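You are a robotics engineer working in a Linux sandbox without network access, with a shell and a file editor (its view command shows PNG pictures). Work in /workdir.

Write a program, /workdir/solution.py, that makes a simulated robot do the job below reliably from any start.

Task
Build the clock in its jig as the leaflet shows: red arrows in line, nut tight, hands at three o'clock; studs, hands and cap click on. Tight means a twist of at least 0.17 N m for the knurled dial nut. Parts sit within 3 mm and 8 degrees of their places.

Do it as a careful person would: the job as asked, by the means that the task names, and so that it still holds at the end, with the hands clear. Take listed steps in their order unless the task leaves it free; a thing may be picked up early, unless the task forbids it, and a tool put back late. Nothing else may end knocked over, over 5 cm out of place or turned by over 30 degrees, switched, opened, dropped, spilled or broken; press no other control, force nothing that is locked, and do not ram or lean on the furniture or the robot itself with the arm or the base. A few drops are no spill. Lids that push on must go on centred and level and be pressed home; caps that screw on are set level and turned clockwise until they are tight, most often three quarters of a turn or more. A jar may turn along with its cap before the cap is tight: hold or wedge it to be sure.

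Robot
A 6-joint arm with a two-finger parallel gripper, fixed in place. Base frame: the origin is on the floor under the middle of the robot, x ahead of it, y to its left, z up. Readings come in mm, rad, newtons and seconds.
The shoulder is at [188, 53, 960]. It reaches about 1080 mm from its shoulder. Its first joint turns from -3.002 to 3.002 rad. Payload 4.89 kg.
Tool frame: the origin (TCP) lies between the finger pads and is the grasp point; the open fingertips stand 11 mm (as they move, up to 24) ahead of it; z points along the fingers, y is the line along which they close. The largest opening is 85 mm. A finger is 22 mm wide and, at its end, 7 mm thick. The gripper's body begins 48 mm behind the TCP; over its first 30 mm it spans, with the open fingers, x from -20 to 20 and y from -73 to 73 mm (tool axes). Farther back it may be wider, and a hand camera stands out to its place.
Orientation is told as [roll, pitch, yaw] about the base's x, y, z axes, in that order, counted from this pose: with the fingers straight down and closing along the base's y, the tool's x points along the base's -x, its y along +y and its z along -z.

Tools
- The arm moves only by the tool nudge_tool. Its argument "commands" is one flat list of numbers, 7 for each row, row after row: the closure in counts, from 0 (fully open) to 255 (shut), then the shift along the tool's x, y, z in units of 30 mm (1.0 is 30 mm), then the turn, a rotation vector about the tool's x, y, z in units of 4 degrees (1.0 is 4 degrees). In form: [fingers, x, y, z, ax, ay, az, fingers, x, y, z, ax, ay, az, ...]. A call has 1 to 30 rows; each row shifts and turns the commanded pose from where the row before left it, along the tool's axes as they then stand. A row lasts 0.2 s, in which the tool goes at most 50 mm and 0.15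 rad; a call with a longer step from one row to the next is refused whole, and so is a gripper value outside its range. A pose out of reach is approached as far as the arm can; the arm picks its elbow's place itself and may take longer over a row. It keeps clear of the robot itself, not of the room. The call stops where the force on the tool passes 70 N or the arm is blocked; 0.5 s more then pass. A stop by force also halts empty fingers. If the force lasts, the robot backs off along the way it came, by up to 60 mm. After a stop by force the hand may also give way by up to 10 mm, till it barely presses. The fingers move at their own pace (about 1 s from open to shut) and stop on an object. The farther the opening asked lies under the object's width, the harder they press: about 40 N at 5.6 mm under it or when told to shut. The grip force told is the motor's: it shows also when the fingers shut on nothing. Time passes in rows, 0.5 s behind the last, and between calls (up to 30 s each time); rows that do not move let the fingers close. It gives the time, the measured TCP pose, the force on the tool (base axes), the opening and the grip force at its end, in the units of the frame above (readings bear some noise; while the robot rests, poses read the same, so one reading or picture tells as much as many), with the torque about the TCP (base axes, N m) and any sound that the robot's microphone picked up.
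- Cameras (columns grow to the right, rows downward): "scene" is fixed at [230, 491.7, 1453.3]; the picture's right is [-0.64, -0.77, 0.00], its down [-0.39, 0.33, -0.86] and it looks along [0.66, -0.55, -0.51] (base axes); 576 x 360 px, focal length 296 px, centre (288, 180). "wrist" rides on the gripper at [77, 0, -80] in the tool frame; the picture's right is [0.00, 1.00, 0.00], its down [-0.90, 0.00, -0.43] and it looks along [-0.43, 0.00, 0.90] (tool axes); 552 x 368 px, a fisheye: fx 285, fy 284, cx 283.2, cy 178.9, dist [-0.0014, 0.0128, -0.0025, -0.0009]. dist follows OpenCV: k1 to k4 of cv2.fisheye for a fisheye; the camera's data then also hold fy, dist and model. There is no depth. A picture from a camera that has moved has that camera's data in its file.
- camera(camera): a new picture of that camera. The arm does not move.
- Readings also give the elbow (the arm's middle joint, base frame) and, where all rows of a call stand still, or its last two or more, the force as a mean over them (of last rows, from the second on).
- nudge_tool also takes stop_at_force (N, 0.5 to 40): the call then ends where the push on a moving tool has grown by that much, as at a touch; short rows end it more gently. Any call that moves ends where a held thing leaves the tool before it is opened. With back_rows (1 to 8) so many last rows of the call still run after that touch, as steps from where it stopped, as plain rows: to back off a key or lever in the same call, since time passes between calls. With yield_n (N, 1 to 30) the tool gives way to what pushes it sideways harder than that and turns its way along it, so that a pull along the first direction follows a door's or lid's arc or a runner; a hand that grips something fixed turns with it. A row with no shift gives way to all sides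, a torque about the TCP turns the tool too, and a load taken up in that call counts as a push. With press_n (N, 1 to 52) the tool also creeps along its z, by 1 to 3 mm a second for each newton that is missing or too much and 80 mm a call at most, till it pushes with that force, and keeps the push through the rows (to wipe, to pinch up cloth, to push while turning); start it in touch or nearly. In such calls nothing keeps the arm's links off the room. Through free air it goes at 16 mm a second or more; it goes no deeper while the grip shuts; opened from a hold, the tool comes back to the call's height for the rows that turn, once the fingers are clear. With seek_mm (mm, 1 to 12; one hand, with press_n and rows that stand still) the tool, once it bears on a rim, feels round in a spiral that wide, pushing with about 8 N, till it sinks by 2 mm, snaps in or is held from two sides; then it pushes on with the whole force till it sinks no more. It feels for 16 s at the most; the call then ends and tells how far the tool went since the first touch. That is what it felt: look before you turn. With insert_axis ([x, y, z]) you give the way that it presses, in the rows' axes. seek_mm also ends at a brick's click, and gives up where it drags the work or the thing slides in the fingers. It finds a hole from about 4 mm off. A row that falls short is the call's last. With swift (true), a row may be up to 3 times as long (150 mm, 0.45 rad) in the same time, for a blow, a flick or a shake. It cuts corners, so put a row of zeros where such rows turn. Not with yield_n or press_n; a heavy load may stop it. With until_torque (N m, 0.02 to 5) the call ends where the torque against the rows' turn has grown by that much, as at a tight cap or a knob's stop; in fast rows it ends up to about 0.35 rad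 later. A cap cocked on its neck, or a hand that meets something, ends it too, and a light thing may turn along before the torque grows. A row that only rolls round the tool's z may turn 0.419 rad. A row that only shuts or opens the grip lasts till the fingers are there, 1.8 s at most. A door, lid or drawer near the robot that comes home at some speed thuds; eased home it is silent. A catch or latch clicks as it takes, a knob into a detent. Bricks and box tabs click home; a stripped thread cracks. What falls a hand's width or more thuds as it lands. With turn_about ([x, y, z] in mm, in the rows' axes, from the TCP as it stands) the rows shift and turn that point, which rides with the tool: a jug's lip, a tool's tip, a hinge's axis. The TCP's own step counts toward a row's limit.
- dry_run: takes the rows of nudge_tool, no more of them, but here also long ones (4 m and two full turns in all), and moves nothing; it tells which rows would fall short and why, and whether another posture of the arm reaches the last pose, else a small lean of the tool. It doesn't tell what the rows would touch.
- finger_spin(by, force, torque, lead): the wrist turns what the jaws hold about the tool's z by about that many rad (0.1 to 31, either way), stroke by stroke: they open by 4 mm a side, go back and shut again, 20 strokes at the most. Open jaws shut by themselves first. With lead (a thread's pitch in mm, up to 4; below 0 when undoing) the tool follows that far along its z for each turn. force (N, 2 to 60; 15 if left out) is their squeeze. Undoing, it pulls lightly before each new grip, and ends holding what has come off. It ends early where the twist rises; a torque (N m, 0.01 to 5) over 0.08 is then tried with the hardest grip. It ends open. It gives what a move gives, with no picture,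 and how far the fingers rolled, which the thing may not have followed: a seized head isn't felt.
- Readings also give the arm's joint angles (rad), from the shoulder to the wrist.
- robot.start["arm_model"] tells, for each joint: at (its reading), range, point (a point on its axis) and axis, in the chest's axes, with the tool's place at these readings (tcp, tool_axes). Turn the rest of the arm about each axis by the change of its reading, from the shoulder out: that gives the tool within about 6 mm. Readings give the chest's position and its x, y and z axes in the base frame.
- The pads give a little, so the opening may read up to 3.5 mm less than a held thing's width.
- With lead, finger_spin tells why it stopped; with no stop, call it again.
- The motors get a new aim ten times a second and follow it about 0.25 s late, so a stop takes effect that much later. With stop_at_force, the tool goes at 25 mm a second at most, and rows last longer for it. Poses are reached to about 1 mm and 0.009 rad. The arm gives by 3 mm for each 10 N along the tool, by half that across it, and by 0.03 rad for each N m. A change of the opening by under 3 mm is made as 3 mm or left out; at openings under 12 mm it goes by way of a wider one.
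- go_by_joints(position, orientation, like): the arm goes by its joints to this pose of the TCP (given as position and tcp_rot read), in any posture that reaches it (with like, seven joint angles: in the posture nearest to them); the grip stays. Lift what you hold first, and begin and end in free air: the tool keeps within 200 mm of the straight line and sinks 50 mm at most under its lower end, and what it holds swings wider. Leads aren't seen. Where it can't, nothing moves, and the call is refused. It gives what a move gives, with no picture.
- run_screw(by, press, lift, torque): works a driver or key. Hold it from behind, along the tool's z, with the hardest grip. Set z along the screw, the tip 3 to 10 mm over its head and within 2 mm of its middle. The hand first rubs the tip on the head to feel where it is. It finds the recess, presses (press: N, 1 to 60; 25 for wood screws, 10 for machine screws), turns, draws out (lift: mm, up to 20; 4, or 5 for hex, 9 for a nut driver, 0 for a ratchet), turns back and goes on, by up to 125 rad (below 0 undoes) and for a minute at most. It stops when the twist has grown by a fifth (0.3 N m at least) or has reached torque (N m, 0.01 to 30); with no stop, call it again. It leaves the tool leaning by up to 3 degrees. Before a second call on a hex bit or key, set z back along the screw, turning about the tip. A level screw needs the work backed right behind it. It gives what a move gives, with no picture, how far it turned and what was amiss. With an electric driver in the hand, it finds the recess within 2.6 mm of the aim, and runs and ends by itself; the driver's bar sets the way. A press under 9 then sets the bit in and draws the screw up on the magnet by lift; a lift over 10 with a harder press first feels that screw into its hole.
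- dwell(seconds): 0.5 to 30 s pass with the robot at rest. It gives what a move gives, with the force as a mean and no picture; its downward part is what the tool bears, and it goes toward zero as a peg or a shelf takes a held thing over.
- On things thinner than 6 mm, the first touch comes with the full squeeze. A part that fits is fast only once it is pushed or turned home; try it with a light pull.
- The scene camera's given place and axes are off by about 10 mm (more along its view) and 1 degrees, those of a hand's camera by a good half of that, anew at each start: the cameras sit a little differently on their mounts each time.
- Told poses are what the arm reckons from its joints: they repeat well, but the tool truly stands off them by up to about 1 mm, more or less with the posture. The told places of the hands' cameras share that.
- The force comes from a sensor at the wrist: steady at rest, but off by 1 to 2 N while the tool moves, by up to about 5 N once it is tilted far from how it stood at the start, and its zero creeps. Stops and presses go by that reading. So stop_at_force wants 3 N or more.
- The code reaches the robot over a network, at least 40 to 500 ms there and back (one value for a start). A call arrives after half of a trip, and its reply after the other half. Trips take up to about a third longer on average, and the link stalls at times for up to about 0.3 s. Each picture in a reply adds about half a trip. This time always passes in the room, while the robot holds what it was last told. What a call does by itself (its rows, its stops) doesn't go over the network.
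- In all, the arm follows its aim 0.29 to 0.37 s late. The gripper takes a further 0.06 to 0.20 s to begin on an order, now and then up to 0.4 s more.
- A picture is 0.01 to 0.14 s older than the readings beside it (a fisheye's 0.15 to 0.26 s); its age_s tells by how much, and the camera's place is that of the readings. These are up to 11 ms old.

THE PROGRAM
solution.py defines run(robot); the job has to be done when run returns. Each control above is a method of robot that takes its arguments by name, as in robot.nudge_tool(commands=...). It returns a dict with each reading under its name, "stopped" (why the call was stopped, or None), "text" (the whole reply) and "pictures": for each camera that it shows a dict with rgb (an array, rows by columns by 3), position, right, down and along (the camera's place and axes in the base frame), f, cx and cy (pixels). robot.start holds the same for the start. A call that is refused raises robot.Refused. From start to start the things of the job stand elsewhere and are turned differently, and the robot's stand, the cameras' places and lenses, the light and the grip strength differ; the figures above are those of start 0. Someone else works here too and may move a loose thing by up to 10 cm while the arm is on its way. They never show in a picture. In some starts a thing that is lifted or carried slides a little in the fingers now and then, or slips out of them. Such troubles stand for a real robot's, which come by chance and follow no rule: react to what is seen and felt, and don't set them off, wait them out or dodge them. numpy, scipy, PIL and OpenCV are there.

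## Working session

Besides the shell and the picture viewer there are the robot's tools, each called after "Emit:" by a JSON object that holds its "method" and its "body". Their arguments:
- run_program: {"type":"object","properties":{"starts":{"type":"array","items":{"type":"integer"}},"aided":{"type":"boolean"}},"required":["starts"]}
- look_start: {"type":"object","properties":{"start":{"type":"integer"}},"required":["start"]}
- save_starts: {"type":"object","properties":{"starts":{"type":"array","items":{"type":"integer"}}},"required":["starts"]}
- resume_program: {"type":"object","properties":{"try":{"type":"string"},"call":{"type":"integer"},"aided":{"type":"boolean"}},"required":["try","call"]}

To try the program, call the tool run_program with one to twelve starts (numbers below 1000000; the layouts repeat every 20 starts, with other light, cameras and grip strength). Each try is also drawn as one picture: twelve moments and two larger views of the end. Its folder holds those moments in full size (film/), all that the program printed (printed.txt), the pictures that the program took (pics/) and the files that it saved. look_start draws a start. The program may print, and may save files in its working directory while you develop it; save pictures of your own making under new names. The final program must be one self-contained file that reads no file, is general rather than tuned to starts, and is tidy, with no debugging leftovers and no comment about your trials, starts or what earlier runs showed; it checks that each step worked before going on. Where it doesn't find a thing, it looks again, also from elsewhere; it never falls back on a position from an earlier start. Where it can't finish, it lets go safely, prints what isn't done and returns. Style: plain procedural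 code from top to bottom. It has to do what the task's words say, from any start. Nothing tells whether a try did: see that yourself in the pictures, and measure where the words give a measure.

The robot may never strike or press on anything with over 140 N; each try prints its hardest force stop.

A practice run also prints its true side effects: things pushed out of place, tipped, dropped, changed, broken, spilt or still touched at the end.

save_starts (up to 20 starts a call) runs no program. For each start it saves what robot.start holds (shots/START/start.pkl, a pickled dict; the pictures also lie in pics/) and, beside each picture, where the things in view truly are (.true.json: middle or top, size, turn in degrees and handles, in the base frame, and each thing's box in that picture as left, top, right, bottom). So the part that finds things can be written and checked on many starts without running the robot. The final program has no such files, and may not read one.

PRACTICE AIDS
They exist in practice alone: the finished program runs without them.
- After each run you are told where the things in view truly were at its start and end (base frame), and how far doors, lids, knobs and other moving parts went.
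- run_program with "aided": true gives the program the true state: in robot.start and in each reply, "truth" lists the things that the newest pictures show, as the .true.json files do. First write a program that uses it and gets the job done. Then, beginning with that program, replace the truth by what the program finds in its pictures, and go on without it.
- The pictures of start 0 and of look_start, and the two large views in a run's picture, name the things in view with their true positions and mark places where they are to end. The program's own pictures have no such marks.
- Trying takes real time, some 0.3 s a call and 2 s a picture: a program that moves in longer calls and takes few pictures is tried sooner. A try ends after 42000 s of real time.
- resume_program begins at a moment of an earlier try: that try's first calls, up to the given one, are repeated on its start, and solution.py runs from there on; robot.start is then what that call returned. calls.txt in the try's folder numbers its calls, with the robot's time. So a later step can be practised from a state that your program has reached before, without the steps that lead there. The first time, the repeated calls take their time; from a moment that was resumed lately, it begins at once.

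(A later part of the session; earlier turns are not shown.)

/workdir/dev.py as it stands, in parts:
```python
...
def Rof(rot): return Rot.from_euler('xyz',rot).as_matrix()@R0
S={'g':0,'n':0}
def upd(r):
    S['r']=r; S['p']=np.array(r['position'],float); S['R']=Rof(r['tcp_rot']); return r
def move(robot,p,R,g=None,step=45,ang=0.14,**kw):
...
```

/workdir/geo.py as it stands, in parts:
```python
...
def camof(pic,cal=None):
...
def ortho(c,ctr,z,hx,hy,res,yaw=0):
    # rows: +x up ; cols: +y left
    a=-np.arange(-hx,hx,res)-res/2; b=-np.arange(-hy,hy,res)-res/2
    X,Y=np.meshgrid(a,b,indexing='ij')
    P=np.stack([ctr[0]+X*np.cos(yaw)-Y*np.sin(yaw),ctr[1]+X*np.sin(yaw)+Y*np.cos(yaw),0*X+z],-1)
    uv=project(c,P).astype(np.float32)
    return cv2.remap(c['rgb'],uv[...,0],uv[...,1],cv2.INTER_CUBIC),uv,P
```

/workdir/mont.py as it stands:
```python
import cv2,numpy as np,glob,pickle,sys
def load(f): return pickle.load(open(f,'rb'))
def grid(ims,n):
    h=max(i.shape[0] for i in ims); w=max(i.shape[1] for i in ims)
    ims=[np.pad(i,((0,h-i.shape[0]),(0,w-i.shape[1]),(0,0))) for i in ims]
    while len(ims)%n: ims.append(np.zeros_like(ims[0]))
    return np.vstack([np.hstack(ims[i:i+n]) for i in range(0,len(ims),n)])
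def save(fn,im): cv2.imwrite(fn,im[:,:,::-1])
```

Emit:
{"method": "run_program", "body": {"starts": [10,50], "aided": true}}

```text
start 10: the program ran to its end; ended at 117 s after 103 calls; force stops 0; side effects: none; picture: runs/006_start10/film.png
truly, at the start (base frame, mm): clock movement middle [474.0, -530.0, 768.0], turned -70.0 degrees; clock hanger middle [639.0, -280.0, 745.0], turned -37.0 degrees; poured dial middle [481.0, 37.0, 771.0], turned -34.0 degrees; knurled dial nut middle [429.0, -182.0, 744.0], turned 78.0 degrees; twelve stud middle [424.0, -325.0, 747.0], turned -114.0 degrees; hour stud middle [648.0, -558.0, 747.0], turned 123.0 degrees; hour stud middle [709.0, -396.0, 747.0], turned -50.0 degrees; hour stud middle [414.0, -379.0, 747.0], turned 147.0 degrees; short hour hand middle [610.0, -418.0, 759.0], turned -87.0 degrees; long minute hand middle [622.0, -494.0, 759.0], turned -87.0 degrees; centre cap middle [506.0, -356.0, 745.0], turned -109.0 degrees; dial rest middle [481.0, 37.0, 754.0], turned -59.0 degrees; clock leaflet middle [848.0, -54.0, 873.0], turned -100.0 degrees
truly, at the end (base frame, mm): clock movement middle [474.0, -530.0, 768.0], turned -70.0 degrees; clock hanger middle [639.0, -280.0, 745.0], turned -37.0 degrees; poured dial middle [481.0, 37.0, 771.0], turned -34.0 degrees; knurled dial nut middle [429.0, -182.0, 744.0], turned 78.0 degrees; twelve stud middle [424.0, -325.0, 747.0], turned -114.0 degrees; hour stud middle [648.0, -558.0, 747.0], turned 123.0 degrees; hour stud middle [414.0, -379.0, 747.0], turned 147.0 degrees; short hour hand middle [610.0, -418.0, 759.0], turned -87.0 degrees; long minute hand middle [622.0, -494.0, 759.0], turned -87.0 degrees; centre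 cap middle [506.0, -356.0, 745.0], turned -109.0 degrees; dial rest middle [481.0, 37.0, 754.0], turned -59.0 degrees; clock parts board middle [600.0, -425.0, 753.0], turned -87.0 degrees; clock leaflet middle [848.0, -54.0, 873.0], turned -100.0 degrees
 0.2   0.03 -0.28] [ 0.0019 -0.0019  0.0031]
 dwell [-0.1  -0.07 -0.48] [0.0019 0.     0.0048]
move [0.3  0.7  0.55] [ 0.     -0.0005  0.    ]
 dwell [0.5  0.7  0.15] [-0.002  -0.0005 -0.0017]
 dwell [0.5  0.7  0.25] [-0.002  -0.0005 -0.0017]
  corr [-0.4   0.9   0.15] [-0.002  -0.0005 -0.0017]
  corr [-0.6  -0.3   0.15] [-0.002  -0.0005 -0.0017]
  corr [0.4  0.   0.15] [-0.002  -0.0005 -0.0017]
move [-0.13  0.8  -0.44] [0.009 0.007 0.005]
 dwell [-0.13  0.8  -0.34] [0.009 0.005 0.005]
 dwell [-0.13  0.8  -0.44] [0.009 0.005 0.005]
  corr [ 0.17 -0.2  -0.34] [ 0.002 -0.005  0.005]
  corr [ 0.27 -0.1  -0.14] [-0.01   0.002 -0.004]
  corr [-0.43  0.2   0.16] [ 0.004 -0.003 -0.002]
0 85.2 85.2 0.1 79.0 [-0.6 -0.3  0.9] [0.002 0.001 0.007]
50 68.4 68.4 0.1 81.7 [-0.6  0.  -0.2] [0.004 0.002 0.007]
100 52.4 52.4 0.0 84.4 [-0.7 -0.1  0.9] [-0.005  0.    -0.002]
150 35.2 35.2 0.1 87.2 [ 0.3  0.1 -0.3] [ 0.005 -0.007  0.007]
180 25.2 25.2 0.1 89.9 [ 0.2  0.1 -0.1] [-0.005  0.002 -0.004]
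200 18.4 18.4 0.1 92.6 [-0.6  0.2  0.8] [-0.005  0.    -0.004]
210 15.2 15.2 0.0 95.3 [-0.5 -0.2 -0.3] [0.004 0.002 0.007]
220 11.2 11.2 0.0 98.0 [-0.4 -0.1  0.8] [ 0.002  0.002 -0.003]
230 8.8 8.8 0.0 100.7 [ 0.6  0.1 -0.5] [ 0.002  0.002 -0.004]
255 0.0 0.0 32.2 103.5 [ 0.7  0.1 -0.4] [ 0.003 -0.007 -0.003]
0 85.2 85.2 0.0 106.3 [-0.5 -0.4 -0.3] [0.002 0.002 0.005]
0.1 [0.1 0.  0. ] [0.002, 0.002, 0.005]
0.2 [0. 0. 0.] [0.002, 0.002, 0.005]
0.3 [0.8 1.1 0.2] [0.002, 0.002, 0.005]
0.5 [0. 0. 0.] [0.002, 0.002, 0.005]
1 [-0.1  1.1 -0.3] [0.002, 0.002, 0.005]
-0.2 [ 0.   0.  -0.1] [0.002, 0.002, 0.005]
-0.2 [0.  0.  0.1] [0.002, 0.002, 0.005]
-0.2 [ 0.   0.  -0.1] [0.002, 0.002, 0.005]
0 [0. 0. 0.] [0.002, 0.002, 0.005]
0 [0. 0. 0.] [0.002, 0.002, 0.005]
0 [0.  0.  0.1] [0.002, 0.002, 0.005]
time: 117.1
position: [500.3, -148.2, 849.6]
tcp_rot: [0.002, 0.002, 0.005]
ft_force: [-0.1, 0.1, -0.4]
mean force: [-0.29, -0.1, -0.42]
torque: [-0.01, -0.03, -0.02]
grip_width: 85.2
finger_force: 0.1
joint angles: [-0.618, 0.183, 0.0, 2.206, 2.386, 1.571, -0.623]
elbow: [127.1, -39.0, 1378.1]
joints allow a turn about the tool's z of: [3.665, -2.443]
chest position: [0.0, 0.1, 960.1]
chest axes: [[1.0, 0.0, 0.0], [0.0, 1.0, 0.0], [0.0, 0.0, 1.0]] dict_keys(['stopped', 'text', 'time', 'position', 'tcp_rot', 'ft_force', 'mean force', 'torque', 'grip_width', 'finger_force', 'joint angles', 'elbow', "joints allow a turn about the tool's z of", 'chest position', 'chest axes', 'truth', 'pictures'])

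start 50: the program ran to its end; ended at 111 s after 103 calls; force stops 0; side effects: none; picture: runs/006_start50/film.png
truly, at the start (base frame, mm): clock movement middle [474.0, -530.0, 768.0], turned -70.0 degrees; clock hanger middle [639.0, -280.0, 745.0], turned -37.0 degrees; poured dial middle [481.0, 37.0, 771.0], turned -34.0 degrees; knurled dial nut middle [429.0, -182.0, 744.0], turned 78.0 degrees; twelve stud middle [424.0, -325.0, 747.0], turned -114.0 degrees; hour stud middle [648.0, -558.0, 747.0], turned 123.0 degrees; hour stud middle [709.0, -396.0, 747.0], turned -50.0 degrees; hour stud middle [414.0, -379.0, 747.0], turned 147.0 degrees; short hour hand middle [610.0, -418.0, 759.0], turned -87.0 degrees; long minute hand middle [622.0, -494.0, 759.0], turned -87.0 degrees; centre cap middle [506.0, -356.0, 745.0], turned -109.0 degrees; dial rest middle [481.0, 37.0, 754.0], turned -59.0 degrees; clock leaflet middle [848.0, -54.0, 873.0], turned -100.0 degrees
truly, at the end (base frame, mm): clock movement middle [474.0, -530.0, 768.0], turned -70.0 degrees; clock hanger middle [639.0, -280.0, 745.0], turned -37.0 degrees; poured dial middle [481.0, 37.0, 771.0], turned -34.0 degrees; knurled dial nut middle [429.0, -182.0, 744.0], turned 78.0 degrees; twelve stud middle [424.0, -325.0, 747.0], turned -114.0 degrees; hour stud middle [648.0, -558.0, 747.0], turned 123.0 degrees; hour stud middle [414.0, -379.0, 747.0], turned 147.0 degrees; short hour hand middle [610.0, -418.0, 759.0], turned -87.0 degrees; long minute hand middle [622.0, -494.0, 759.0], turned -87.0 degrees; centre cap middle [506.0, -356.0, 745.0], turned -109.0 degrees; dial rest middle [481.0, 37.0, 754.0], turned -59.0 degrees; clock parts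 board middle [600.0, -425.0, 753.0], turned -87.0 degrees; clock leaflet middle [848.0, -54.0, 873.0], turned -100.0 degrees
0089 0.0019 0.0025]
 dwell [ 0.7   0.03 -0.88] [0.0089 0.     0.0048]
move [ 0.2   1.1  -0.25] [-0.002   0.0005  0.0023]
 dwell [ 0.1   1.   -0.15] [-0.002   0.0005 -0.0017]
 dwell [ 0.2   1.1  -0.25] [-0.002   0.0005 -0.0017]
  corr [ 0.1  -0.5  -0.55] [-0.002   0.0005 -0.0017]
  corr [-0.5   0.2   0.75] [-0.002   0.0005 -0.0017]
  corr [ 0.6   0.2  -0.55] [-0.002   0.0005 -0.0017]
move [-0.33  0.    0.36] [-0.     0.002  0.005]
 dwell [-0.53  0.    0.36] [0.    0.    0.005]
 dwell [-0.53  0.    0.36] [0.    0.    0.005]
  corr [0.07 0.7  0.56] [0.    0.    0.005]
  corr [ 0.17 -0.9  -0.54] [ 0.     0.    -0.003]
  corr [ 0.17  0.8  -0.74] [ 0.     0.    -0.003]
0 85.1 85.1 0.0 76.6 [ 0.1 -0.3  0.4] [ 0.007  0.001 -0.003]
50 68.3 68.3 0.2 79.1 [0.6 0.6 0.5] [ 0.    -0.004  0.005]
100 52.4 52.4 0.0 81.1 [ 0.2 -0.4 -0.6] [ 0.007  0.002 -0.004]
150 35.2 35.2 0.1 83.6 [ 0.6  0.4 -0.7] [-0.007  0.003 -0.002]
180 25.3 25.3 0.1 86.1 [0.5 0.5 0.4] [-0.    -0.003 -0.002]
200 18.4 18.4 0.0 88.6 [-0.2 -0.3  0.3] [-0.     0.009  0.007]
210 15.2 15.2 0.1 91.1 [0.4 0.5 0.5] [-0.    -0.003 -0.002]
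220 11.3 11.3 0.1 93.1 [-0.4  0.   0.4] [-0.    -0.003 -0.002]
230 8.5 8.5 0.0 95.6 [-0.2 -0.6  0.4] [-0.    -0.006 -0.001]
255 0.0 0.0 30.6 98.1 [-0.2 -0.6 -0.7] [-0.    -0.005 -0.002]
0 85.1 85.1 0.0 100.6 [-0.6 -0.1 -0.4] [ 0.005 -0.004  0.007]
0.1 [ 0.  -0.1  0. ] [0.003, -0.004, 0.007]
0.2 [0. 0. 0.] [0.003, -0.004, 0.007]
0.3 [ 1.   0.8 -0.1] [0.003, -0.002, 0.007]
0.5 [-0.1 -0.1  0. ] [0.003, -0.002, 0.007]
1 [-0.3  1.6  0. ] [0.003, -0.004, 0.007]
-0.2 [ 0.   0.  -0.1] [0.003, -0.002, 0.007]
-0.2 [0.  0.  0.1] [0.003, -0.004, 0.007]
-0.2 [-0.7 -0.7  0. ] [0.003, -0.004, 0.007]
0 [0. 0. 0.] [0.003, -0.004, 0.007]
0 [0. 0. 0.] [0.003, -0.004, 0.007]
0 [0. 0. 0.] [0.003, -0.004, 0.007]
time: 110.5
position: [499.3, -148.6, 849.5]
tcp_rot: [0.003, -0.004, 0.007]
ft_force: [1.0, -0.5, 0.9]
mean force: [0.81, -0.37, 1.04]
torque: [0.05, 0.16, 0.01]
grip_width: 85.1
finger_force: 0.2
joint angles: [-0.621, 0.18, 0.0, 2.21, 2.389, 1.566, -0.628]
elbow: [125.9, -38.9, 1377.9]
joints allow a turn about the tool's z of: [3.665, -2.443]
chest position: [0.1, -0.1, 960.0]
chest axes: [[1.0, 0.0, 0.0], [0.0, 1.0, 0.0], [0.0, 0.0, 1.0]] dict_keys(['stopped', 'text', 'time', 'position', 'tcp_rot', 'ft_force', 'mean force', 'torque', 'grip_width', 'finger_force', 'joint angles', 'elbow', "joints allow a turn about the tool's z of", 'chest position', 'chest axes', 'truth', 'pictures'])
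```

```bash
cd /workdir; cat runs/006_start10/printed.txt
```

```text
move [-0.18 -0.2  -0.49] [ 0.0019  0.0019 -0.0027]
 dwell [-0.38  0.2  -0.19] [-0.     -0.0021 -0.002 ]
 dwell [-0.38  0.2  -0.19] [-0.     -0.0021 -0.002 ]
  corr [ 0.72  0.4  -0.09] [-0.     -0.0021 -0.002 ]
  corr [-0.18 -0.9  -0.09] [ 0.     -0.0021  0.007 ]
  corr [-0.38  0.1   0.21] [-0.0019  0.0069 -0.0033]
move [ 0.28  0.5  -0.1 ] [-0.002  -0.0035 -0.0004]
 dwell [ 0.38  0.5  -0.3 ] [-0.002   0.0005 -0.0013]
 dwell [ 0.38  0.5  -0.3 ] [-0.002   0.0005 -0.0013]
  corr [ 0.58 -0.6   0.7 ] [-0.002   0.0005 -0.0013]
  corr [-0.72  0.2  -0.4 ] [ 0.0069  0.0015 -0.0008]
  corr [ 0.18  0.4  -0.1 ] [-0.002  -0.0005  0.0087]
move [ 0.15 -0.2  -0.  ] [ 0.0021 -0.0035 -0.0029]
 dwell [ 0.15 -0.3  -0.  ] [ 0.0038 -0.0045 -0.0049]
move [-0.22 -0.21 -0.06] [-0.001  -0.0006 -0.0004]
 dwell [-0.02 -0.21 -0.06] [-0.001  -0.0006 -0.0014]
move [ 0.15  0.5  -0.3 ] [-0.0038  0.0035 -0.0029]
 dwell [ 0.15  0.6  -0.1 ] [-0.0043  0.0044  0.0012]
move [-0.12 -0.19  0.04] [ 0.0021 -0.0068 -0.0039]
 dwell [-0.12 -0.09 -0.06] [ 0.0021 -0.0068 -0.0019]
move [-0.21 -0.5   0.49] [0.0034 0.0039 0.0007]
 dwell [-0.31 -0.4   0.59] [ 0.0034  0.0039 -0.0033]
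move [0.09 0.4  0.09] [-0.0063 -0.0041  0.0003]
 dwell [0.09 0.4  0.09] [-0.0034 -0.0021 -0.0007]
move [0.3  0.4  0.06] [-0.      0.0019  0.009 ]
 dwell [ 0.1   0.6  -0.24] [-0.0015  0.0019  0.0103]
 dwell [ 0.1   0.6  -0.34] [-0.0015  0.0019  0.0103]
  corr [ 0.2  -0.7  -0.14] [-0.0023  0.0019 -0.0071]
  corr [ 0.    0.2  -0.24] [0.0069 0.0039 0.0022]
  corr [-0.2   0.3  -0.24] [ 0.     -0.0071  0.002 ]
move [ 0.2  -0.53  0.72] [-0.0019  0.0028  0.0012]
 dwell [ 0.4  -0.63  0.82] [-0.0019  0.0028 -0.0028]
move [ 0.2   0.03 -0.28] [ 0.0019 -0.0019  0.0031]
 dwell [-0.1  -0.07 -0.48] [0.0019 0.     0.0048]
move [0.3  0.7  0.55] [ 0.     -0.0005  0.    ]
 dwell [0.5  0.7  0.15] [-0.002  -0.0005 -0.0017]
 dwell [0.5  0.7  0.25] [-0.002  -0.0005 -0.0017]
  corr [-0.4   0.9   0.15] [-0.002  -0.0005 -0.0017]
  corr [-0.6  -0.3   0.15] [-0.002  -0.0005 -0.0017]
  corr [0.4  0.   0.15] [-0.002  -0.0005 -0.0017]
move [-0.13  0.8  -0.44] [0.009 0.007 0.005]
 dwell [-0.13  0.8  -0.34] [0.009 0.005 0.005]
 dwell [-0.13  0.8  -0.44] [0.009 0.005 0.005]
  corr [ 0.17 -0.2  -0.34] [ 0.002 -0.005  0.005]
  corr [ 0.27 -0.1  -0.14] [-0.01   0.002 -0.004]
  corr [-0.43  0.2   0.16] [ 0.004 -0.003 -0.002]
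0 85.2 85.2 0.1 79.0 [-0.6 -0.3  0.9] [0.002 0.001 0.007]
50 68.4 68.4 0.1 81.7 [-0.6  0.  -0.2] [0.004 0.002 0.007]
100 52.4 52.4 0.0 84.4 [-0.7 -0.1  0.9] [-0.005  0.    -0.002]
150 35.2 35.2 0.1 87.2 [ 0.3  0.1 -0.3] [ 0.005 -0.007  0.007]
180 25.2 25.2 0.1 89.9 [ 0.2  0.1 -0.1] [-0.005  0.002 -0.004]
200 18.4 18.4 0.1 92.6 [-0.6  0.2  0.8] [-0.005  0.    -0.004]
210 15.2 15.2 0.0 95.3 [-0.5 -0.2 -0.3] [0.004 0.002 0.007]
220 11.2 11.2 0.0 98.0 [-0.4 -0.1  0.8] [ 0.002  0.002 -0.003]
230 8.8 8.8 0.0 100.7 [ 0.6  0.1 -0.5] [ 0.002  0.002 -0.004]
255 0.0 0.0 32.2 103.5 [ 0.7  0.1 -0.4] [ 0.003 -0.007 -0.003]
0 85.2 85.2 0.0 106.3 [-0.5 -0.4 -0.3] [0.002 0.002 0.005]
0.1 [0.1 0.  0. ] [0.002, 0.002, 0.005]
0.2 [0. 0. 0.] [0.002, 0.002, 0.005]
0.3 [0.8 1.1 0.2] [0.002, 0.002, 0.005]
0.5 [0. 0. 0.] [0.002, 0.002, 0.005]
1 [-0.1  1.1 -0.3] [0.002, 0.002, 0.005]
-0.2 [ 0.   0.  -0.1] [0.002, 0.002, 0.005]
-0.2 [0.  0.  0.1] [0.002, 0.002, 0.005]
-0.2 [ 0.   0.  -0.1] [0.002, 0.002, 0.005]
0 [0. 0. 0.] [0.002, 0.002, 0.005]
0 [0. 0. 0.] [0.002, 0.002, 0.005]
0 [0.  0.  0.1] [0.002, 0.002, 0.005]
time: 117.1
position: [500.3, -148.2, 849.6]
tcp_rot: [0.002, 0.002, 0.005]
ft_force: [-0.1, 0.1, -0.4]
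mean force: [-0.29, -0.1, -0.42]
torque: [-0.01, -0.03, -0.02]
grip_width: 85.2
finger_force: 0.1
joint angles: [-0.618, 0.183, 0.0, 2.206, 2.386, 1.571, -0.623]
elbow: [127.1, -39.0, 1378.1]
joints allow a turn about the tool's z of: [3.665, -2.443]
chest position: [0.0, 0.1, 960.1]
chest axes: [[1.0, 0.0, 0.0], [0.0, 1.0, 0.0], [0.0, 0.0, 1.0]] dict_keys(['stopped', 'text', 'time', 'position', 'tcp_rot', 'ft_force', 'mean force', 'torque', 'grip_width', 'finger_force', 'joint angles', 'elbow', "joints allow a turn about the tool's z of", 'chest position', 'chest axes', 'truth', 'pictures'])
```

```bash
cd /workdir; cat > solution.py <<'EOF'
import sys; sys.path.insert(0,'/workdir')
from dev import *
def run(robot):
    upd(robot.start)
    R=Rof([0,0,0]); p=np.array([600,-150,900.])
    move(robot,p,R)
    for ax,st,n in ((0,.2,22),(1,.2,22),(2,.2,22),(1,-.2,12),(3,.1,16),(5,.1,16)):
        print('axis',ax); last=None
        for i in range(n):
            row=[0]*7; row[1+ax]=st/30 if ax<3 else st/4
            r=upd(robot.nudge_tool(commands=row+[0]*7))
            c=r['pictures']; 
            cur=np.r_[S['p']-p, np.array(r['tcp_rot'])*250]
            if last is None or np.abs(cur-last).max()>.25:
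                print(round((i+1)*st,1),np.round(S['p']-p,1),r['tcp_rot'],r['joint angles']); last=cur
EOF
```

```text
(no output)
```

Emit:
{"method": "run_program", "body": {"starts": [10]}}

```text
start 10: the program ran to its end; ended at 128 s after 111 calls; force stops 0; side effects: none; picture: runs/007_start10/film.png
truly, at the start (base frame, mm): clock movement middle [474.0, -530.0, 768.0], turned -70.0 degrees; clock hanger middle [639.0, -280.0, 745.0], turned -37.0 degrees; poured dial middle [481.0, 37.0, 771.0], turned -34.0 degrees; knurled dial nut middle [429.0, -182.0, 744.0], turned 78.0 degrees; twelve stud middle [424.0, -325.0, 747.0], turned -114.0 degrees; hour stud middle [648.0, -558.0, 747.0], turned 123.0 degrees; hour stud middle [709.0, -396.0, 747.0], turned -50.0 degrees; hour stud middle [414.0, -379.0, 747.0], turned 147.0 degrees; short hour hand middle [610.0, -418.0, 759.0], turned -87.0 degrees; long minute hand middle [622.0, -494.0, 759.0], turned -87.0 degrees; centre cap middle [506.0, -356.0, 745.0], turned -109.0 degrees; dial rest middle [481.0, 37.0, 754.0], turned -59.0 degrees; clock leaflet middle [848.0, -54.0, 873.0], turned -100.0 degrees
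truly, at the end (base frame, mm): clock movement middle [474.0, -530.0, 768.0], turned -70.0 degrees; clock hanger middle [639.0, -280.0, 745.0], turned -37.0 degrees; poured dial middle [481.0, 37.0, 771.0], turned -34.0 degrees; knurled dial nut middle [429.0, -182.0, 744.0], turned 78.0 degrees; twelve stud middle [424.0, -325.0, 747.0], turned -114.0 degrees; hour stud middle [648.0, -558.0, 747.0], turned 123.0 degrees; hour stud middle [709.0, -396.0, 747.0], turned -50.0 degrees; hour stud middle [414.0, -379.0, 747.0], turned 147.0 degrees; short hour hand middle [610.0, -418.0, 759.0], turned -87.0 degrees; long minute hand middle [622.0, -494.0, 759.0], turned -87.0 degrees; centre cap middle [506.0, -356.0, 745.0], turned -109.0 degrees; dial rest middle [481.0, 37.0, 754.0], turned -59.0 degrees; clock leaflet middle [848.0, -54.0, 873.0], turned -100.0 degrees; clock parts board middle [600.0, -425.0, 753.0], turned -87.0 degrees
13, 0.291, 0.0, 1.892, 2.185, 1.571, -0.511]
1.6 [-1.8 -0.4  0. ] [0.0, -0.001, -0.002] [-0.515, 0.29, 0.0, 1.894, 2.185, 1.571, -0.513]
2.6 [-2.8  0.3  0.2] [0.0, -0.001, -0.002] [-0.515, 0.286, 0.0, 1.897, 2.185, 1.571, -0.513]
3.6 [-4.1  0.2  0. ] [0.0, -0.001, -0.002] [-0.515, 0.284, 0.0, 1.901, 2.187, 1.571, -0.515]
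axis 1
0.2 [-4.1  0.2  0.1] [0.0, -0.001, -0.002] [-0.515, 0.284, 0.0, 1.901, 2.187, 1.571, -0.515]
0.8 [-4.   1.4  0.1] [-0.002, -0.001, -0.002] [-0.515, 0.284, 0.0, 1.901, 2.187, 1.571, -0.513]
1.0 [-4.   1.3  0. ] [0.0, -0.001, -0.002] [-0.515, 0.284, 0.0, 1.901, 2.187, 1.571, -0.513]
1.8 [-4.3  2.   0. ] [0.0, -0.001, -0.002] [-0.513, 0.283, 0.0, 1.902, 2.187, 1.571, -0.511]
2.8 [-4.4  3.2  0.2] [0.0, -0.001, -0.002] [-0.511, 0.283, 0.0, 1.904, 2.187, 1.571, -0.51]
3.8 [-4.7  4.2  0.1] [-0.002, -0.001, -0.002] [-0.51, 0.281, 0.0, 1.906, 2.189, 1.571, -0.508]
4.0 [-4.7  4.2  0.1] [0.0, -0.001, -0.002] [-0.51, 0.281, 0.0, 1.906, 2.189, 1.571, -0.508]
axis 2
0.2 [-4.7  4.2  0.1] [0.0, -0.001, -0.002] [-0.51, 0.281, 0.0, 1.906, 2.189, 1.571, -0.508]
0.8 [-4.7  4.3 -1. ] [0.0, -0.001, -0.002] [-0.51, 0.283, 0.0, 1.906, 2.19, 1.571, -0.508]
1.8 [-4.7  4.2 -1.7] [0.0, -0.001, -0.002] [-0.51, 0.284, 0.0, 1.908, 2.192, 1.571, -0.508]
3.0 [-4.7  4.3 -3.1] [0.0, -0.001, -0.002] [-0.51, 0.286, 0.0, 1.909, 2.196, 1.571, -0.508]
4.0 [-4.7  4.3 -3.8] [0.0, -0.001, -0.002] [-0.51, 0.288, 0.0, 1.909, 2.199, 1.571, -0.508]
axis 1
-0.2 [-4.7  4.3 -3.8] [0.0, -0.001, -0.002] [-0.51, 0.288, 0.0, 1.909, 2.199, 1.571, -0.508]
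-1.0 [-4.4  3.1 -4.1] [0.0, -0.001, -0.002] [-0.511, 0.288, 0.0, 1.909, 2.197, 1.571, -0.51]
-2.0 [-4.4  2.2 -4.1] [0.0, -0.001, -0.002] [-0.513, 0.29, 0.0, 1.908, 2.197, 1.571, -0.511]
axis 3
0.1 [-4.4  2.2 -4.1] [0.0, -0.001, -0.002] [-0.513, 0.29, 0.0, 1.908, 2.197, 1.571, -0.511]
0.4 [-4.4  2.3 -4.1] [-0.01, -0.003, -0.002] [-0.51, 0.288, 0.0, 1.911, 2.206, 1.578, -0.508]
0.9 [-4.4  2.4 -4.1] [-0.017, -0.005, -0.002] [-0.506, 0.286, 0.0, 1.915, 2.213, 1.585, -0.504]
1.4 [-4.1  1.9 -4.1] [-0.026, 0.002, -0.002] [-0.503, 0.29, 0.0, 1.911, 2.211, 1.593, -0.501]
axis 5
0.1 [-4.1  1.9 -4.1] [-0.026, 0.002, -0.002] [-0.503, 0.29, 0.0, 1.911, 2.211, 1.593, -0.501]
0.5 [-4.1  1.9 -4.1] [-0.026, 0.002, -0.01] [-0.503, 0.29, 0.0, 1.909, 2.211, 1.593, -0.492]
1.0 [-4.   2.  -4.1] [-0.026, 0.002, -0.019] [-0.503, 0.29, 0.0, 1.909, 2.211, 1.593, -0.483]
1.5 [-4.   2.  -4.1] [-0.026, 0.002, -0.028] [-0.503, 0.29, 0.0, 1.909, 2.21, 1.593, -0.475]
```

```bash
cd /workdir; head -24 runs/007_start10/printed.txt
```

```text
axis 0
0.2 [0.1 0.3 0.2] [-0.002, -0.001, -0.002] [-0.511, 0.293, 0.0, 1.888, 2.183, 1.571, -0.511]
0.4 [0.1 0.2 0.2] [0.0, -0.001, -0.002] [-0.511, 0.293, 0.0, 1.888, 2.183, 1.571, -0.511]
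0.6 [-1.  -0.1  0. ] [0.0, -0.001, -0.002] [-0.513, 0.291, 0.0, 1.892, 2.185, 1.571, -0.511]
1.6 [-1.8 -0.4  0. ] [0.0, -0.001, -0.002] [-0.515, 0.29, 0.0, 1.894, 2.185, 1.571, -0.513]
2.6 [-2.8  0.3  0.2] [0.0, -0.001, -0.002] [-0.515, 0.286, 0.0, 1.897, 2.185, 1.571, -0.513]
3.6 [-4.1  0.2  0. ] [0.0, -0.001, -0.002] [-0.515, 0.284, 0.0, 1.901, 2.187, 1.571, -0.515]
axis 1
0.2 [-4.1  0.2  0.1] [0.0, -0.001, -0.002] [-0.515, 0.284, 0.0, 1.901, 2.187, 1.571, -0.515]
0.8 [-4.   1.4  0.1] [-0.002, -0.001, -0.002] [-0.515, 0.284, 0.0, 1.901, 2.187, 1.571, -0.513]
1.0 [-4.   1.3  0. ] [0.0, -0.001, -0.002] [-0.515, 0.284, 0.0, 1.901, 2.187, 1.571, -0.513]
1.8 [-4.3  2.   0. ] [0.0, -0.001, -0.002] [-0.513, 0.283, 0.0, 1.902, 2.187, 1.571, -0.511]
2.8 [-4.4  3.2  0.2] [0.0, -0.001, -0.002] [-0.511, 0.283, 0.0, 1.904, 2.187, 1.571, -0.51]
3.8 [-4.7  4.2  0.1] [-0.002, -0.001, -0.002] [-0.51, 0.281, 0.0, 1.906, 2.189, 1.571, -0.508]
4.0 [-4.7  4.2  0.1] [0.0, -0.001, -0.002] [-0.51, 0.281, 0.0, 1.906, 2.189, 1.571, -0.508]
axis 2
0.2 [-4.7  4.2  0.1] [0.0, -0.001, -0.002] [-0.51, 0.281, 0.0, 1.906, 2.189, 1.571, -0.508]
0.8 [-4.7  4.3 -1. ] [0.0, -0.001, -0.002] [-0.51, 0.283, 0.0, 1.906, 2.19, 1.571, -0.508]
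1.8 [-4.7  4.2 -1.7] [0.0, -0.001, -0.002] [-0.51, 0.284, 0.0, 1.908, 2.192, 1.571, -0.508]
3.0 [-4.7  4.3 -3.1] [0.0, -0.001, -0.002] [-0.51, 0.286, 0.0, 1.909, 2.196, 1.571, -0.508]
4.0 [-4.7  4.3 -3.8] [0.0, -0.001, -0.002] [-0.51, 0.288, 0.0, 1.909, 2.199, 1.571, -0.508]
axis 1
-0.2 [-4.7  4.3 -3.8] [0.0, -0.001, -0.002] [-0.51, 0.288, 0.0, 1.909, 2.199, 1.571, -0.508]
-1.0 [-4.4  3.1 -4.1] [0.0, -0.001, -0.002] [-0.511, 0.288, 0.0, 1.909, 2.197, 1.571, -0.51]
```

```bash
cd /workdir
python -c "
from mont import *
from geo import *
out=[]
for s in (10,50):
  D=[load(f) for f in sorted(glob.glob(f'runs/006_start{s}/*jig.pkl'))]
  for k,z in [(0,748),(3,748),(9,748)]:
    im,uv,P=ortho(camof(D[k]['pic']),(575,-152),z,125,100,0.4); out.append(im)
print(P[0,0])
save('v/a.png',grid(out,3))
"

```

```text
[699.8 -52.2 748. ]
```

View /workdir/v/a.png

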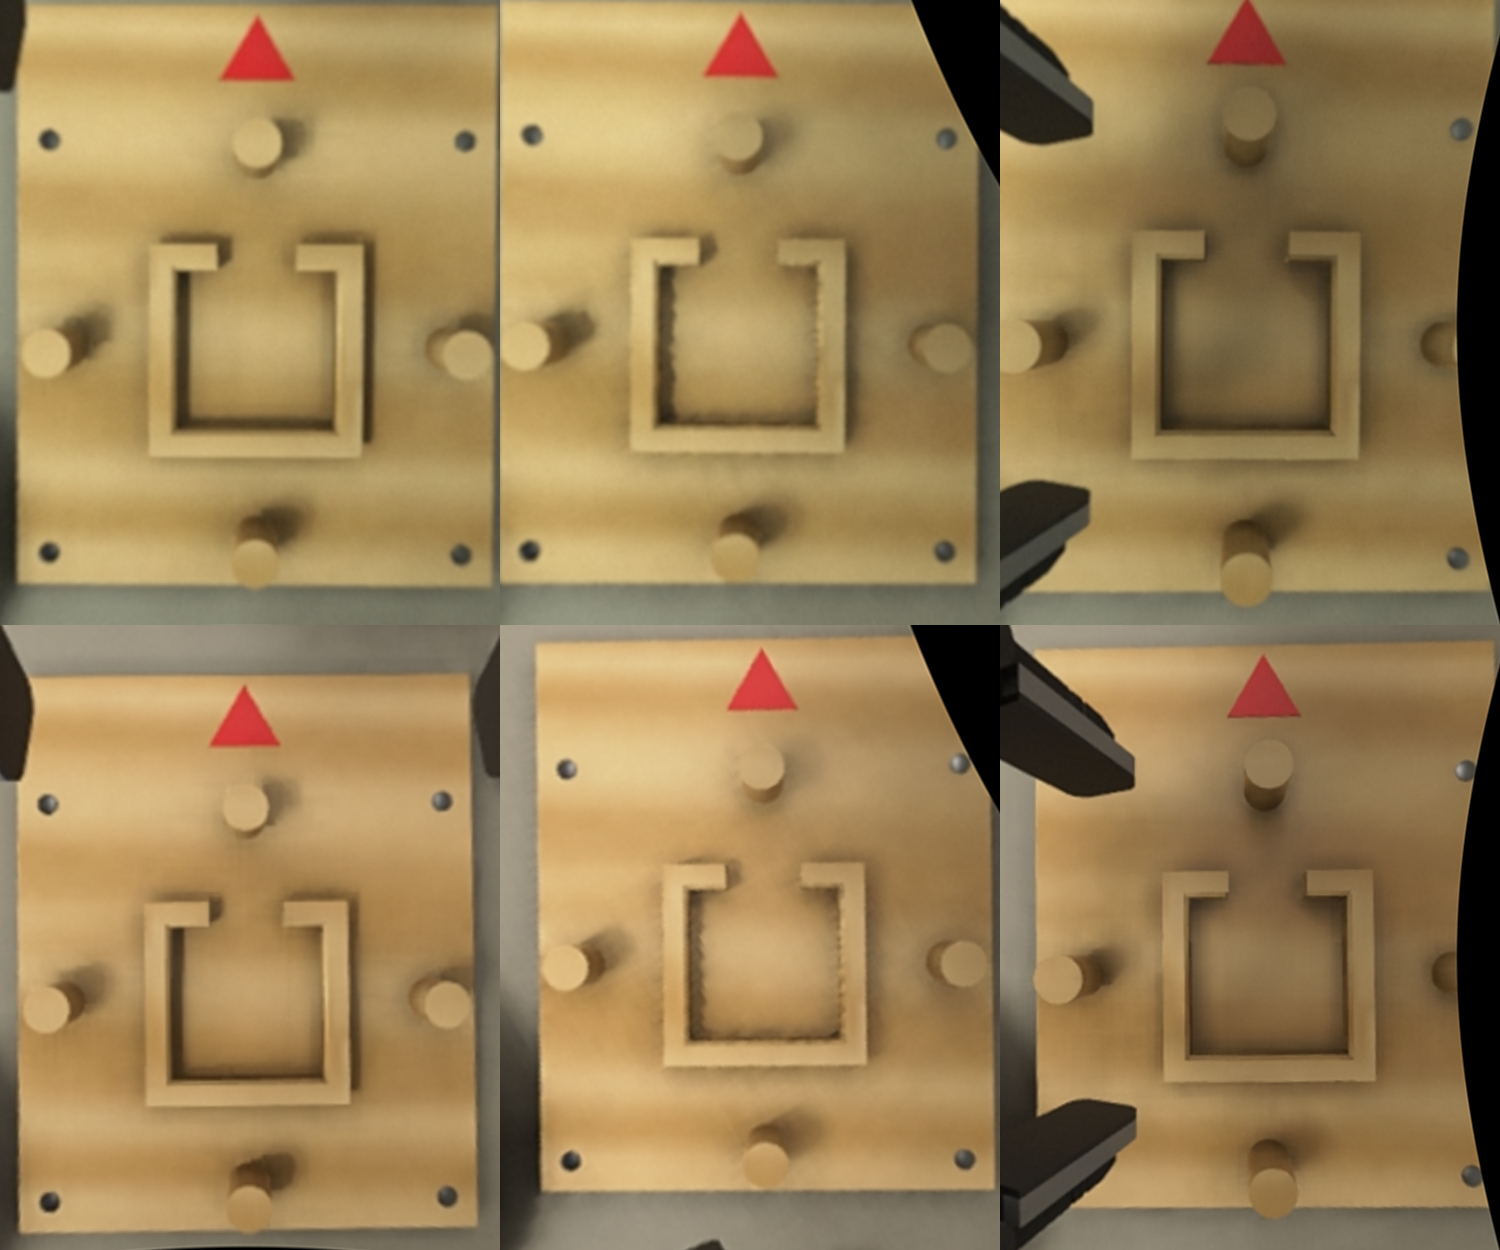

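```bash
mkdir -p /workdir/src; cd /workdir; cat > src/a_geometry.py <<'EOF'
import cv2
import numpy as np
from scipy.spatial.transform import Rotation

# ---------------------------------------------------------------- poses
# A pose is a 4 x 4 matrix. Lengths are in mm, angles in degrees.

UP = np.array([0.0, 0.0, 1.0])


def pose(place=(0, 0, 0), yaw=0.0, pitch=0.0, roll=0.0):
    T = np.eye(4)
    T[:3, :3] = Rotation.from_euler("xyz", [roll, pitch, yaw], degrees=True).as_matrix()
    T[:3, 3] = place
    return T


def inverse(T):
    return np.linalg.inv(T)


def carry(T, points):
    return np.asarray(points, float) @ T[:3, :3].T + T[:3, 3]


def shifted(T, by):
    return pose(by) @ T


def stepped(T, step):
    """T moved by three shifts and three turns (rad) along the base axes, about its own origin."""
    out = T.copy()
    out[:3, :3] = Rotation.from_rotvec(step[3:6]).as_matrix() @ T[:3, :3]
    out[:3, 3] += step[:3]
    return out


def turn_between(A, B):
    """The rotation vector (rad, base axes) that leads from A to B."""
    return Rotation.from_matrix(B[:3, :3] @ A[:3, :3].T).as_rotvec()


def angle_between(A, B):
    return np.degrees(np.linalg.norm(turn_between(A, B)))


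def gap(A, B):
    return np.linalg.norm(A[:3, 3] - B[:3, 3])


def heading(vector):
    return np.degrees(np.arctan2(vector[1], vector[0]))


def toward(yaw):
    return np.array([np.cos(np.radians(yaw)), np.sin(np.radians(yaw)), 0.0])


def wrap(angle):
    return (angle + 180.0) % 360.0 - 180.0


def tilt_of(T):
    return np.degrees(np.arccos(np.clip(T[2, 2], -1, 1)))


def unit(vectors):
    return vectors / (np.linalg.norm(vectors, axis=-1, keepdims=True) + 1e-12)


FINGERS_DOWN = pose(pitch=180)


def hand_pose(place, yaw=0.0, pitch=0.0, roll=0.0):
    """A tool pose. At yaw 0 the camera is on the robot's side; pitch below 0 points the fingers ahead."""
    return pose(place, yaw, pitch, roll) @ FINGERS_DOWN


# ---------------------------------------------------------------- shapes
# A shape is a set of convex solids. It is matched to pictures by its edges.


def solid(outline, low, high, weight=1.0, smooth=False, top=None, paint=0.0, frame=None):
    """An upright prism on an anticlockwise outline. Without height it is a flat mark.

    weight tells how plainly its edges show, paint whether it has the shape's colour (1) or not (-1).
    """
    outline = np.array(outline, float)
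    top = outline if top is None else np.array(top, float)
    n = len(outline)
    flat = high == low
    corners = np.vstack([np.c_[outline, np.full(n, low)], np.c_[top, np.full(n, high + 0.01 * flat)]])
    if frame is not None:
        corners = carry(frame, corners)
    i = np.arange(n)
    j = (i + 1) % n
    sides = unit(np.cross(corners[j] - corners[i], corners[i + n] - corners[i]))
    lid = UP if frame is None else frame[:3, 2]
    normals = np.vstack([sides, -lid, lid])
    offsets = np.sum(normals * corners[np.r_[i, 0, n]], axis=1)
    crease = 1.0 if flat else 0.4
    edges = [np.c_[i + n, j + n, i, np.full(n, n + 1), np.full(n, crease)]]
    if not flat:
        edges.append(np.c_[i, j, i, np.full(n, n), np.full(n, crease)])
        edges.append(np.c_[i, i + n, (i - 1) % n, i, np.full(n, 0.0 if smooth else crease)])
    return dict(corners=corners, normals=normals, offsets=offsets, edges=np.vstack(edges),
                weight=weight, flat=flat, paint=paint)


def circle(radius, x=0.0, y=0.0):
    angles = np.linspace(0, 2 * np.pi, 72 if radius > 30 else 24, endpoint=False)
    return np.c_[x + radius * np.cos(angles), y + radius * np.sin(angles)]


def disc(radius, low, high, x=0.0, y=0.0, top_radius=None, **options):
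    top = None if top_radius is None else circle(top_radius, x, y)
    return solid(circle(radius, x, y), low, high, smooth=True, top=top, **options)


def box(x0, x1, y0, y1, low, high, **options):
    return solid([(x0, y0), (x1, y0), (x1, y1), (x0, y1)], low, high, **options)


def arrow(base, tip, half_width, level, **options):
    return solid([(base, -half_width), (tip, 0), (base, half_width)], level, level, **options)


def hidden(solids, points, eye):
    """Which points lie in or behind one of the solids, seen from the eye."""
    out = np.zeros(len(points), bool)
    for s in solids:
        if s["flat"]:
            continue
        start = points @ s["normals"].T - s["offsets"] + 0.05
        slope = (eye - points) @ s["normals"].T
        cross = -start / np.where(np.abs(slope) < 1e-9, 1e-9, slope)
        enter = np.where(slope < 0, cross, 0).max(axis=1).clip(0)
        leave = np.where(slope >= 0, cross, 1).min(axis=1)
        out |= enter < leave
    return out


def edge_points(solids, eye, spacing):
    """Points on the edges that the eye sees, with their directions and weights, in the shape's frame."""
    found = []
    for s in solids:
        if s["weight"] == 0:
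            continue
        a, b, one, other = s["edges"][:, :4].astype(int).T
        front = s["normals"] @ eye > s["offsets"]
        weight = np.where(front[one] != front[other], 1.0, s["edges"][:, 4] * front[one]) * s["weight"]
        if s["flat"]:
            weight = np.full(len(a), s["weight"] * front[-1])
        span = s["corners"][b] - s["corners"][a]
        length = np.linalg.norm(span, axis=1)
        count = np.where(weight > 0, np.ceil(length / spacing), 0).astype(int)
        edge = np.repeat(np.arange(len(a)), count)
        share = (np.arange(len(edge)) - np.repeat(np.cumsum(count) - count, count) + 0.5) / count[edge]
        points = s["corners"][a[edge]] + span[edge] * share[:, None]
        found.append(np.c_[points, unit(span[edge]), weight[edge] * length[edge] / count[edge]])
    found = np.vstack(found)
    found = found[~hidden(solids, found[:, :3], eye)]
    return found[:, :3], found[:, 3:6], found[:, 6]
EOF
cat > src/b_camera.py <<'EOF'
# ---------------------------------------------------------------- the wrist camera

# How the camera truly sits against its told place: three shifts, three turns, and the focal length.
mount = np.zeros(7)


def new_view(picture, tool, opening):
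    left, _, right = np.linalg.svd(np.array([picture["right"], picture["down"], picture["along"]], float).T)
    told = np.eye(4)
    told[:3, :3] = left @ right
    told[:3, 3] = picture["position"]
    return dict(rgb=np.asarray(picture["rgb"], np.uint8), told=told, tool=tool, opening=opening,
                focal=np.array([picture["f"], picture["fy"]]), dist=np.array(picture["dist"]),
                centre=np.array([picture["cx"], picture["cy"]]))


def camera_pose(view, error=None):
    return view["told"] @ stepped(np.eye(4), mount if error is None else error)


def eye_of(view):
    return camera_pose(view)[:3, 3]


def project(view, points, error=None):
    error = mount if error is None else error
    q = carry(inverse(camera_pose(view, error)), points)
    off_axis = np.hypot(q[..., 0], q[..., 1]) + 1e-9
    angle = np.arctan2(off_axis, q[..., 2])
    bent = angle * np.polyval(np.r_[view["dist"][::-1], 1], np.minimum(angle, 1.6) ** 2)
    return q[..., :2] * (bent / off_axis)[..., None] * view["focal"] * (1 + error[6]) + view["centre"]


def sample(image, pixels):
    pixels = pixels.astype(np.float32)
    return cv2.remap(image, pixels[..., 0], pixels[..., 1], cv2.INTER_LINEAR, borderMode=cv2.BORDER_REPLICATE)
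EOF
cat > lib.py <<'EOF'
import glob,pickle
for _f in sorted(glob.glob('/workdir/src/[a-z]_*.py')): exec(compile(open(_f).read(),_f,'exec'))
from mont import grid,save,load
def oldview(f):
    d=load(f); T=np.eye(4); T[:3,:3]=d['R']; T[:3,3]=d['p']
    v=new_view(d['pic'],T,d['r']['grip_width']); v['truth']=d['truth']; return v
def draw(view,pts,scale=3,half=None,ctr=None,col=(0,255,0)):
    uv=project(view,pts) if len(pts) else np.zeros((0,2))
    im=view['rgb']; o=np.zeros(2)
    if half:
        c=project(view,ctr) if ctr is not None else uv.mean(0)
        o=np.round(c).astype(int)-half
        im=cv2.warpAffine(im,np.array([[1,0,-o[0]],[0,1,-o[1]]],float),(2*half,2*half))
    im=cv2.resize(im,None,fx=scale,fy=scale,interpolation=cv2.INTER_CUBIC)
    for p in (uv-o+.5)*scale-.5: cv2.circle(im,(int(round(p[0])),int(round(p[1]))),1 if scale>2.5 else 0,col,-1)
    return im
EOF
cat > cal0.py <<'EOF'
from lib import *
import lib
from scipy.optimize import least_squares
# point features by blobs: screws + arrow centroid
def feats(v):
    out={}
    xs=np.arange(430,740,.5); ys=np.arange(-270,-30,.5); X,Y=np.meshgrid(xs,ys,indexing='ij'); P=np.stack([X,Y,0*X+748],-1)
    uv=project(v,P); im=sample(v['rgb'],uv).astype(np.float32)
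    ok=(uv[...,0]>25)&(uv[...,0]<545)&(uv[...,1]>5)&(uv[...,1]<362)
    R,G,B=im[...,0],im[...,1],im[...,2]
    red=(R-G)/(R+G+10); ch=(R-B)/(R+B+10)
    sc=cv2.GaussianBlur(ch,(0,0),12)-cv2.GaussianBlur(ch,(0,0),5)
    for k,(x,y) in dict(a=(640,-76),b=(640,-235),c=(482,-76),d=(482,-235),r=(672,-155)).items():
        m=(np.hypot(X-x,Y-y)<18)&ok
        if m.sum()<1500: continue
        if k=='r':
            w=(red>.3)&(np.hypot(X-x,Y-y)<35)
            if not 1200<w.sum()<1900 or not ok[w].all(): continue
        else:
            L=R; s=cv2.GaussianBlur(L,(0,0),12)-cv2.GaussianBlur(L,(0,0),5); s=np.minimum(s/150,sc*3)*m
            i=np.unravel_index(s.argmax(),s.shape); d=np.hypot(X-X[i],Y-Y[i]); ring=(d>5.5)&(d<7.5)
            c=R-B; bg=np.median(c[ring])
            if c[ring].min()<.6*bg or c[d<2].mean()>.3*bg or not ok[ring].all(): continue
            w=(c<bg*.5)&(d<6.5)
        out[k]=project(v,P[w].mean(0))
    return out
for s in (10,50):
    V=[oldview(f) for f in sorted(glob.glob(f'runs/006_start{s}/*jig.pkl'))]
    mount[:]=0
    F=[feats(v) for v in V]; keys='abcdr'
    def res(x,pr=False):
        o=[]
        for v,f in zip(V,F):
            e=[project(v,x[7+3*keys.index(k):10+3*keys.index(k)],x[:7])-uv for k,uv in f.items()]
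            if pr: print(''.join(f),np.round(np.ravel(e),1))
            o+=e
        return np.ravel(o)
    x=np.r_[np.zeros(7),640,-76,748,640,-235,748,482,-76,748,482,-235,748,672,-155,748]
    r=least_squares(res,x,loss='soft_l1',x_scale='jac'); res(r.x,True)
    print(s,np.round(r.x[:7],4),'\n',np.round(r.x[7:].reshape(-1,3),2)); print('sd',np.round(np.sqrt(np.diag(np.linalg.inv(r.jac.T@r.jac)))*.35,4)[:10])
    np.save(f'v/mount{s}.npy',r.x[:7])
EOF
python cal0.py
```

```text
abcdr [ 0.   0.1  0.1  0.2  0.   0.2 -0.   0.1  0.   0.3]
abcdr [0.1 0.1 0.2 0.1 0.1 0.2 0.1 0.  0.1 0.1]
abcr [ 0.  -0.  -0.1 -0.2  0.  -0.2 -0.2 -0. ]
acdr [-0.   0.1  0.2 -0.1 -0.1  0.2  0.1  0. ]
abdr [ 0.   0.1  0.1 -0.1  0.1  0.  -0.1  0.1]
bcdr [-0.1  0.  -0.2 -0.1  0.1 -0.   0.1  0. ]
abcdr [-0.1  0.2 -0.1  0.1 -0.1  0.2 -0.2 -0.1 -0.1  0.1]
abcdr [ 0.  -0.2  0.1 -0.2  0.1 -0.1 -0.1 -0.2 -0.  -0.2]
abcdr [-0.2 -0.1 -0.1 -0.1 -0.2 -0.  -0.1 -0.1 -0.1 -0.3]
r [-0.4  0.1]
r [-0.1  0. ]
abcdr [ 0.2  0.   0.2 -0.   0.2  0.1  0.1  0.   0.2  0. ]
r [ 0.4 -0.4]
10 [ 2.3595e+00 -1.6340e+00  1.8209e+01  1.0300e-02  5.6000e-03 -2.5000e-03
 -2.6000e-03] 
 [[ 636.44  -75.06  748.97]
 [ 636.05 -226.73  749.16]
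 [ 484.62  -74.69  748.58]
 [ 484.41 -226.51  748.83]
 [ 666.   -151.04  749.19]]
sd [0.2597 0.2188 0.7521 0.0011 0.0013 0.004  0.0059 0.5236 0.5523 0.3494]
abcdr [-0.1 -0.2  0.1 -0.  -0.1 -0.   0.1  0.  -0.1 -0.2]
abdr [-0.2  0.2 -0.1  0.4 -0.2  0.   0.   0.2]
abcr [ 0.1  0.3 -0.2 -0.2 -0.1  0.1 -0.1  0.1]
acdr [-0.1  0.  -0.  -0.  -0.2  0.1 -0.1 -0. ]
abdr [0.1 0.2 0.2 0.2 0.1 0.2 0.2 0.1]
bcdr [ 0.1 -0.  -0.1 -0.1 -0.   0.1  0.1 -0.1]
abcdr [-0.3 -0.3 -0.2 -0.3 -0.1  0.  -0.1 -0.3 -0.2 -0.1]
abcdr [ 0.2  0.   0.3  0.  -0.1 -0.1  0.   0.1  0.3 -0.1]
abdr [-0.1 -0.   0.1 -0.1  0.2  0.1  0.1 -0.3]
r [-0.1 -0.1]
r [-0.   0.4]
abcdr [ 0.1 -0.   0.  -0.1  0.2 -0.   0.2 -0.1  0.2  0.1]
r [ 0.1 -0.1]
50 [ 1.9326e+00  5.2019e+00  7.8168e+00 -1.3200e-02 -8.4000e-03  1.4900e-02
 -1.6000e-03] 
 [[ 636.43  -74.21  748.6 ]
 [ 635.53 -226.73  748.67]
 [ 483.99  -73.45  749.18]
 [ 483.05 -225.83  748.87]
 [ 665.89 -150.66  748.57]]
sd [0.2897 0.2655 0.8573 0.0014 0.0014 0.0047 0.0071 0.5864 0.6744 0.376 ]
```

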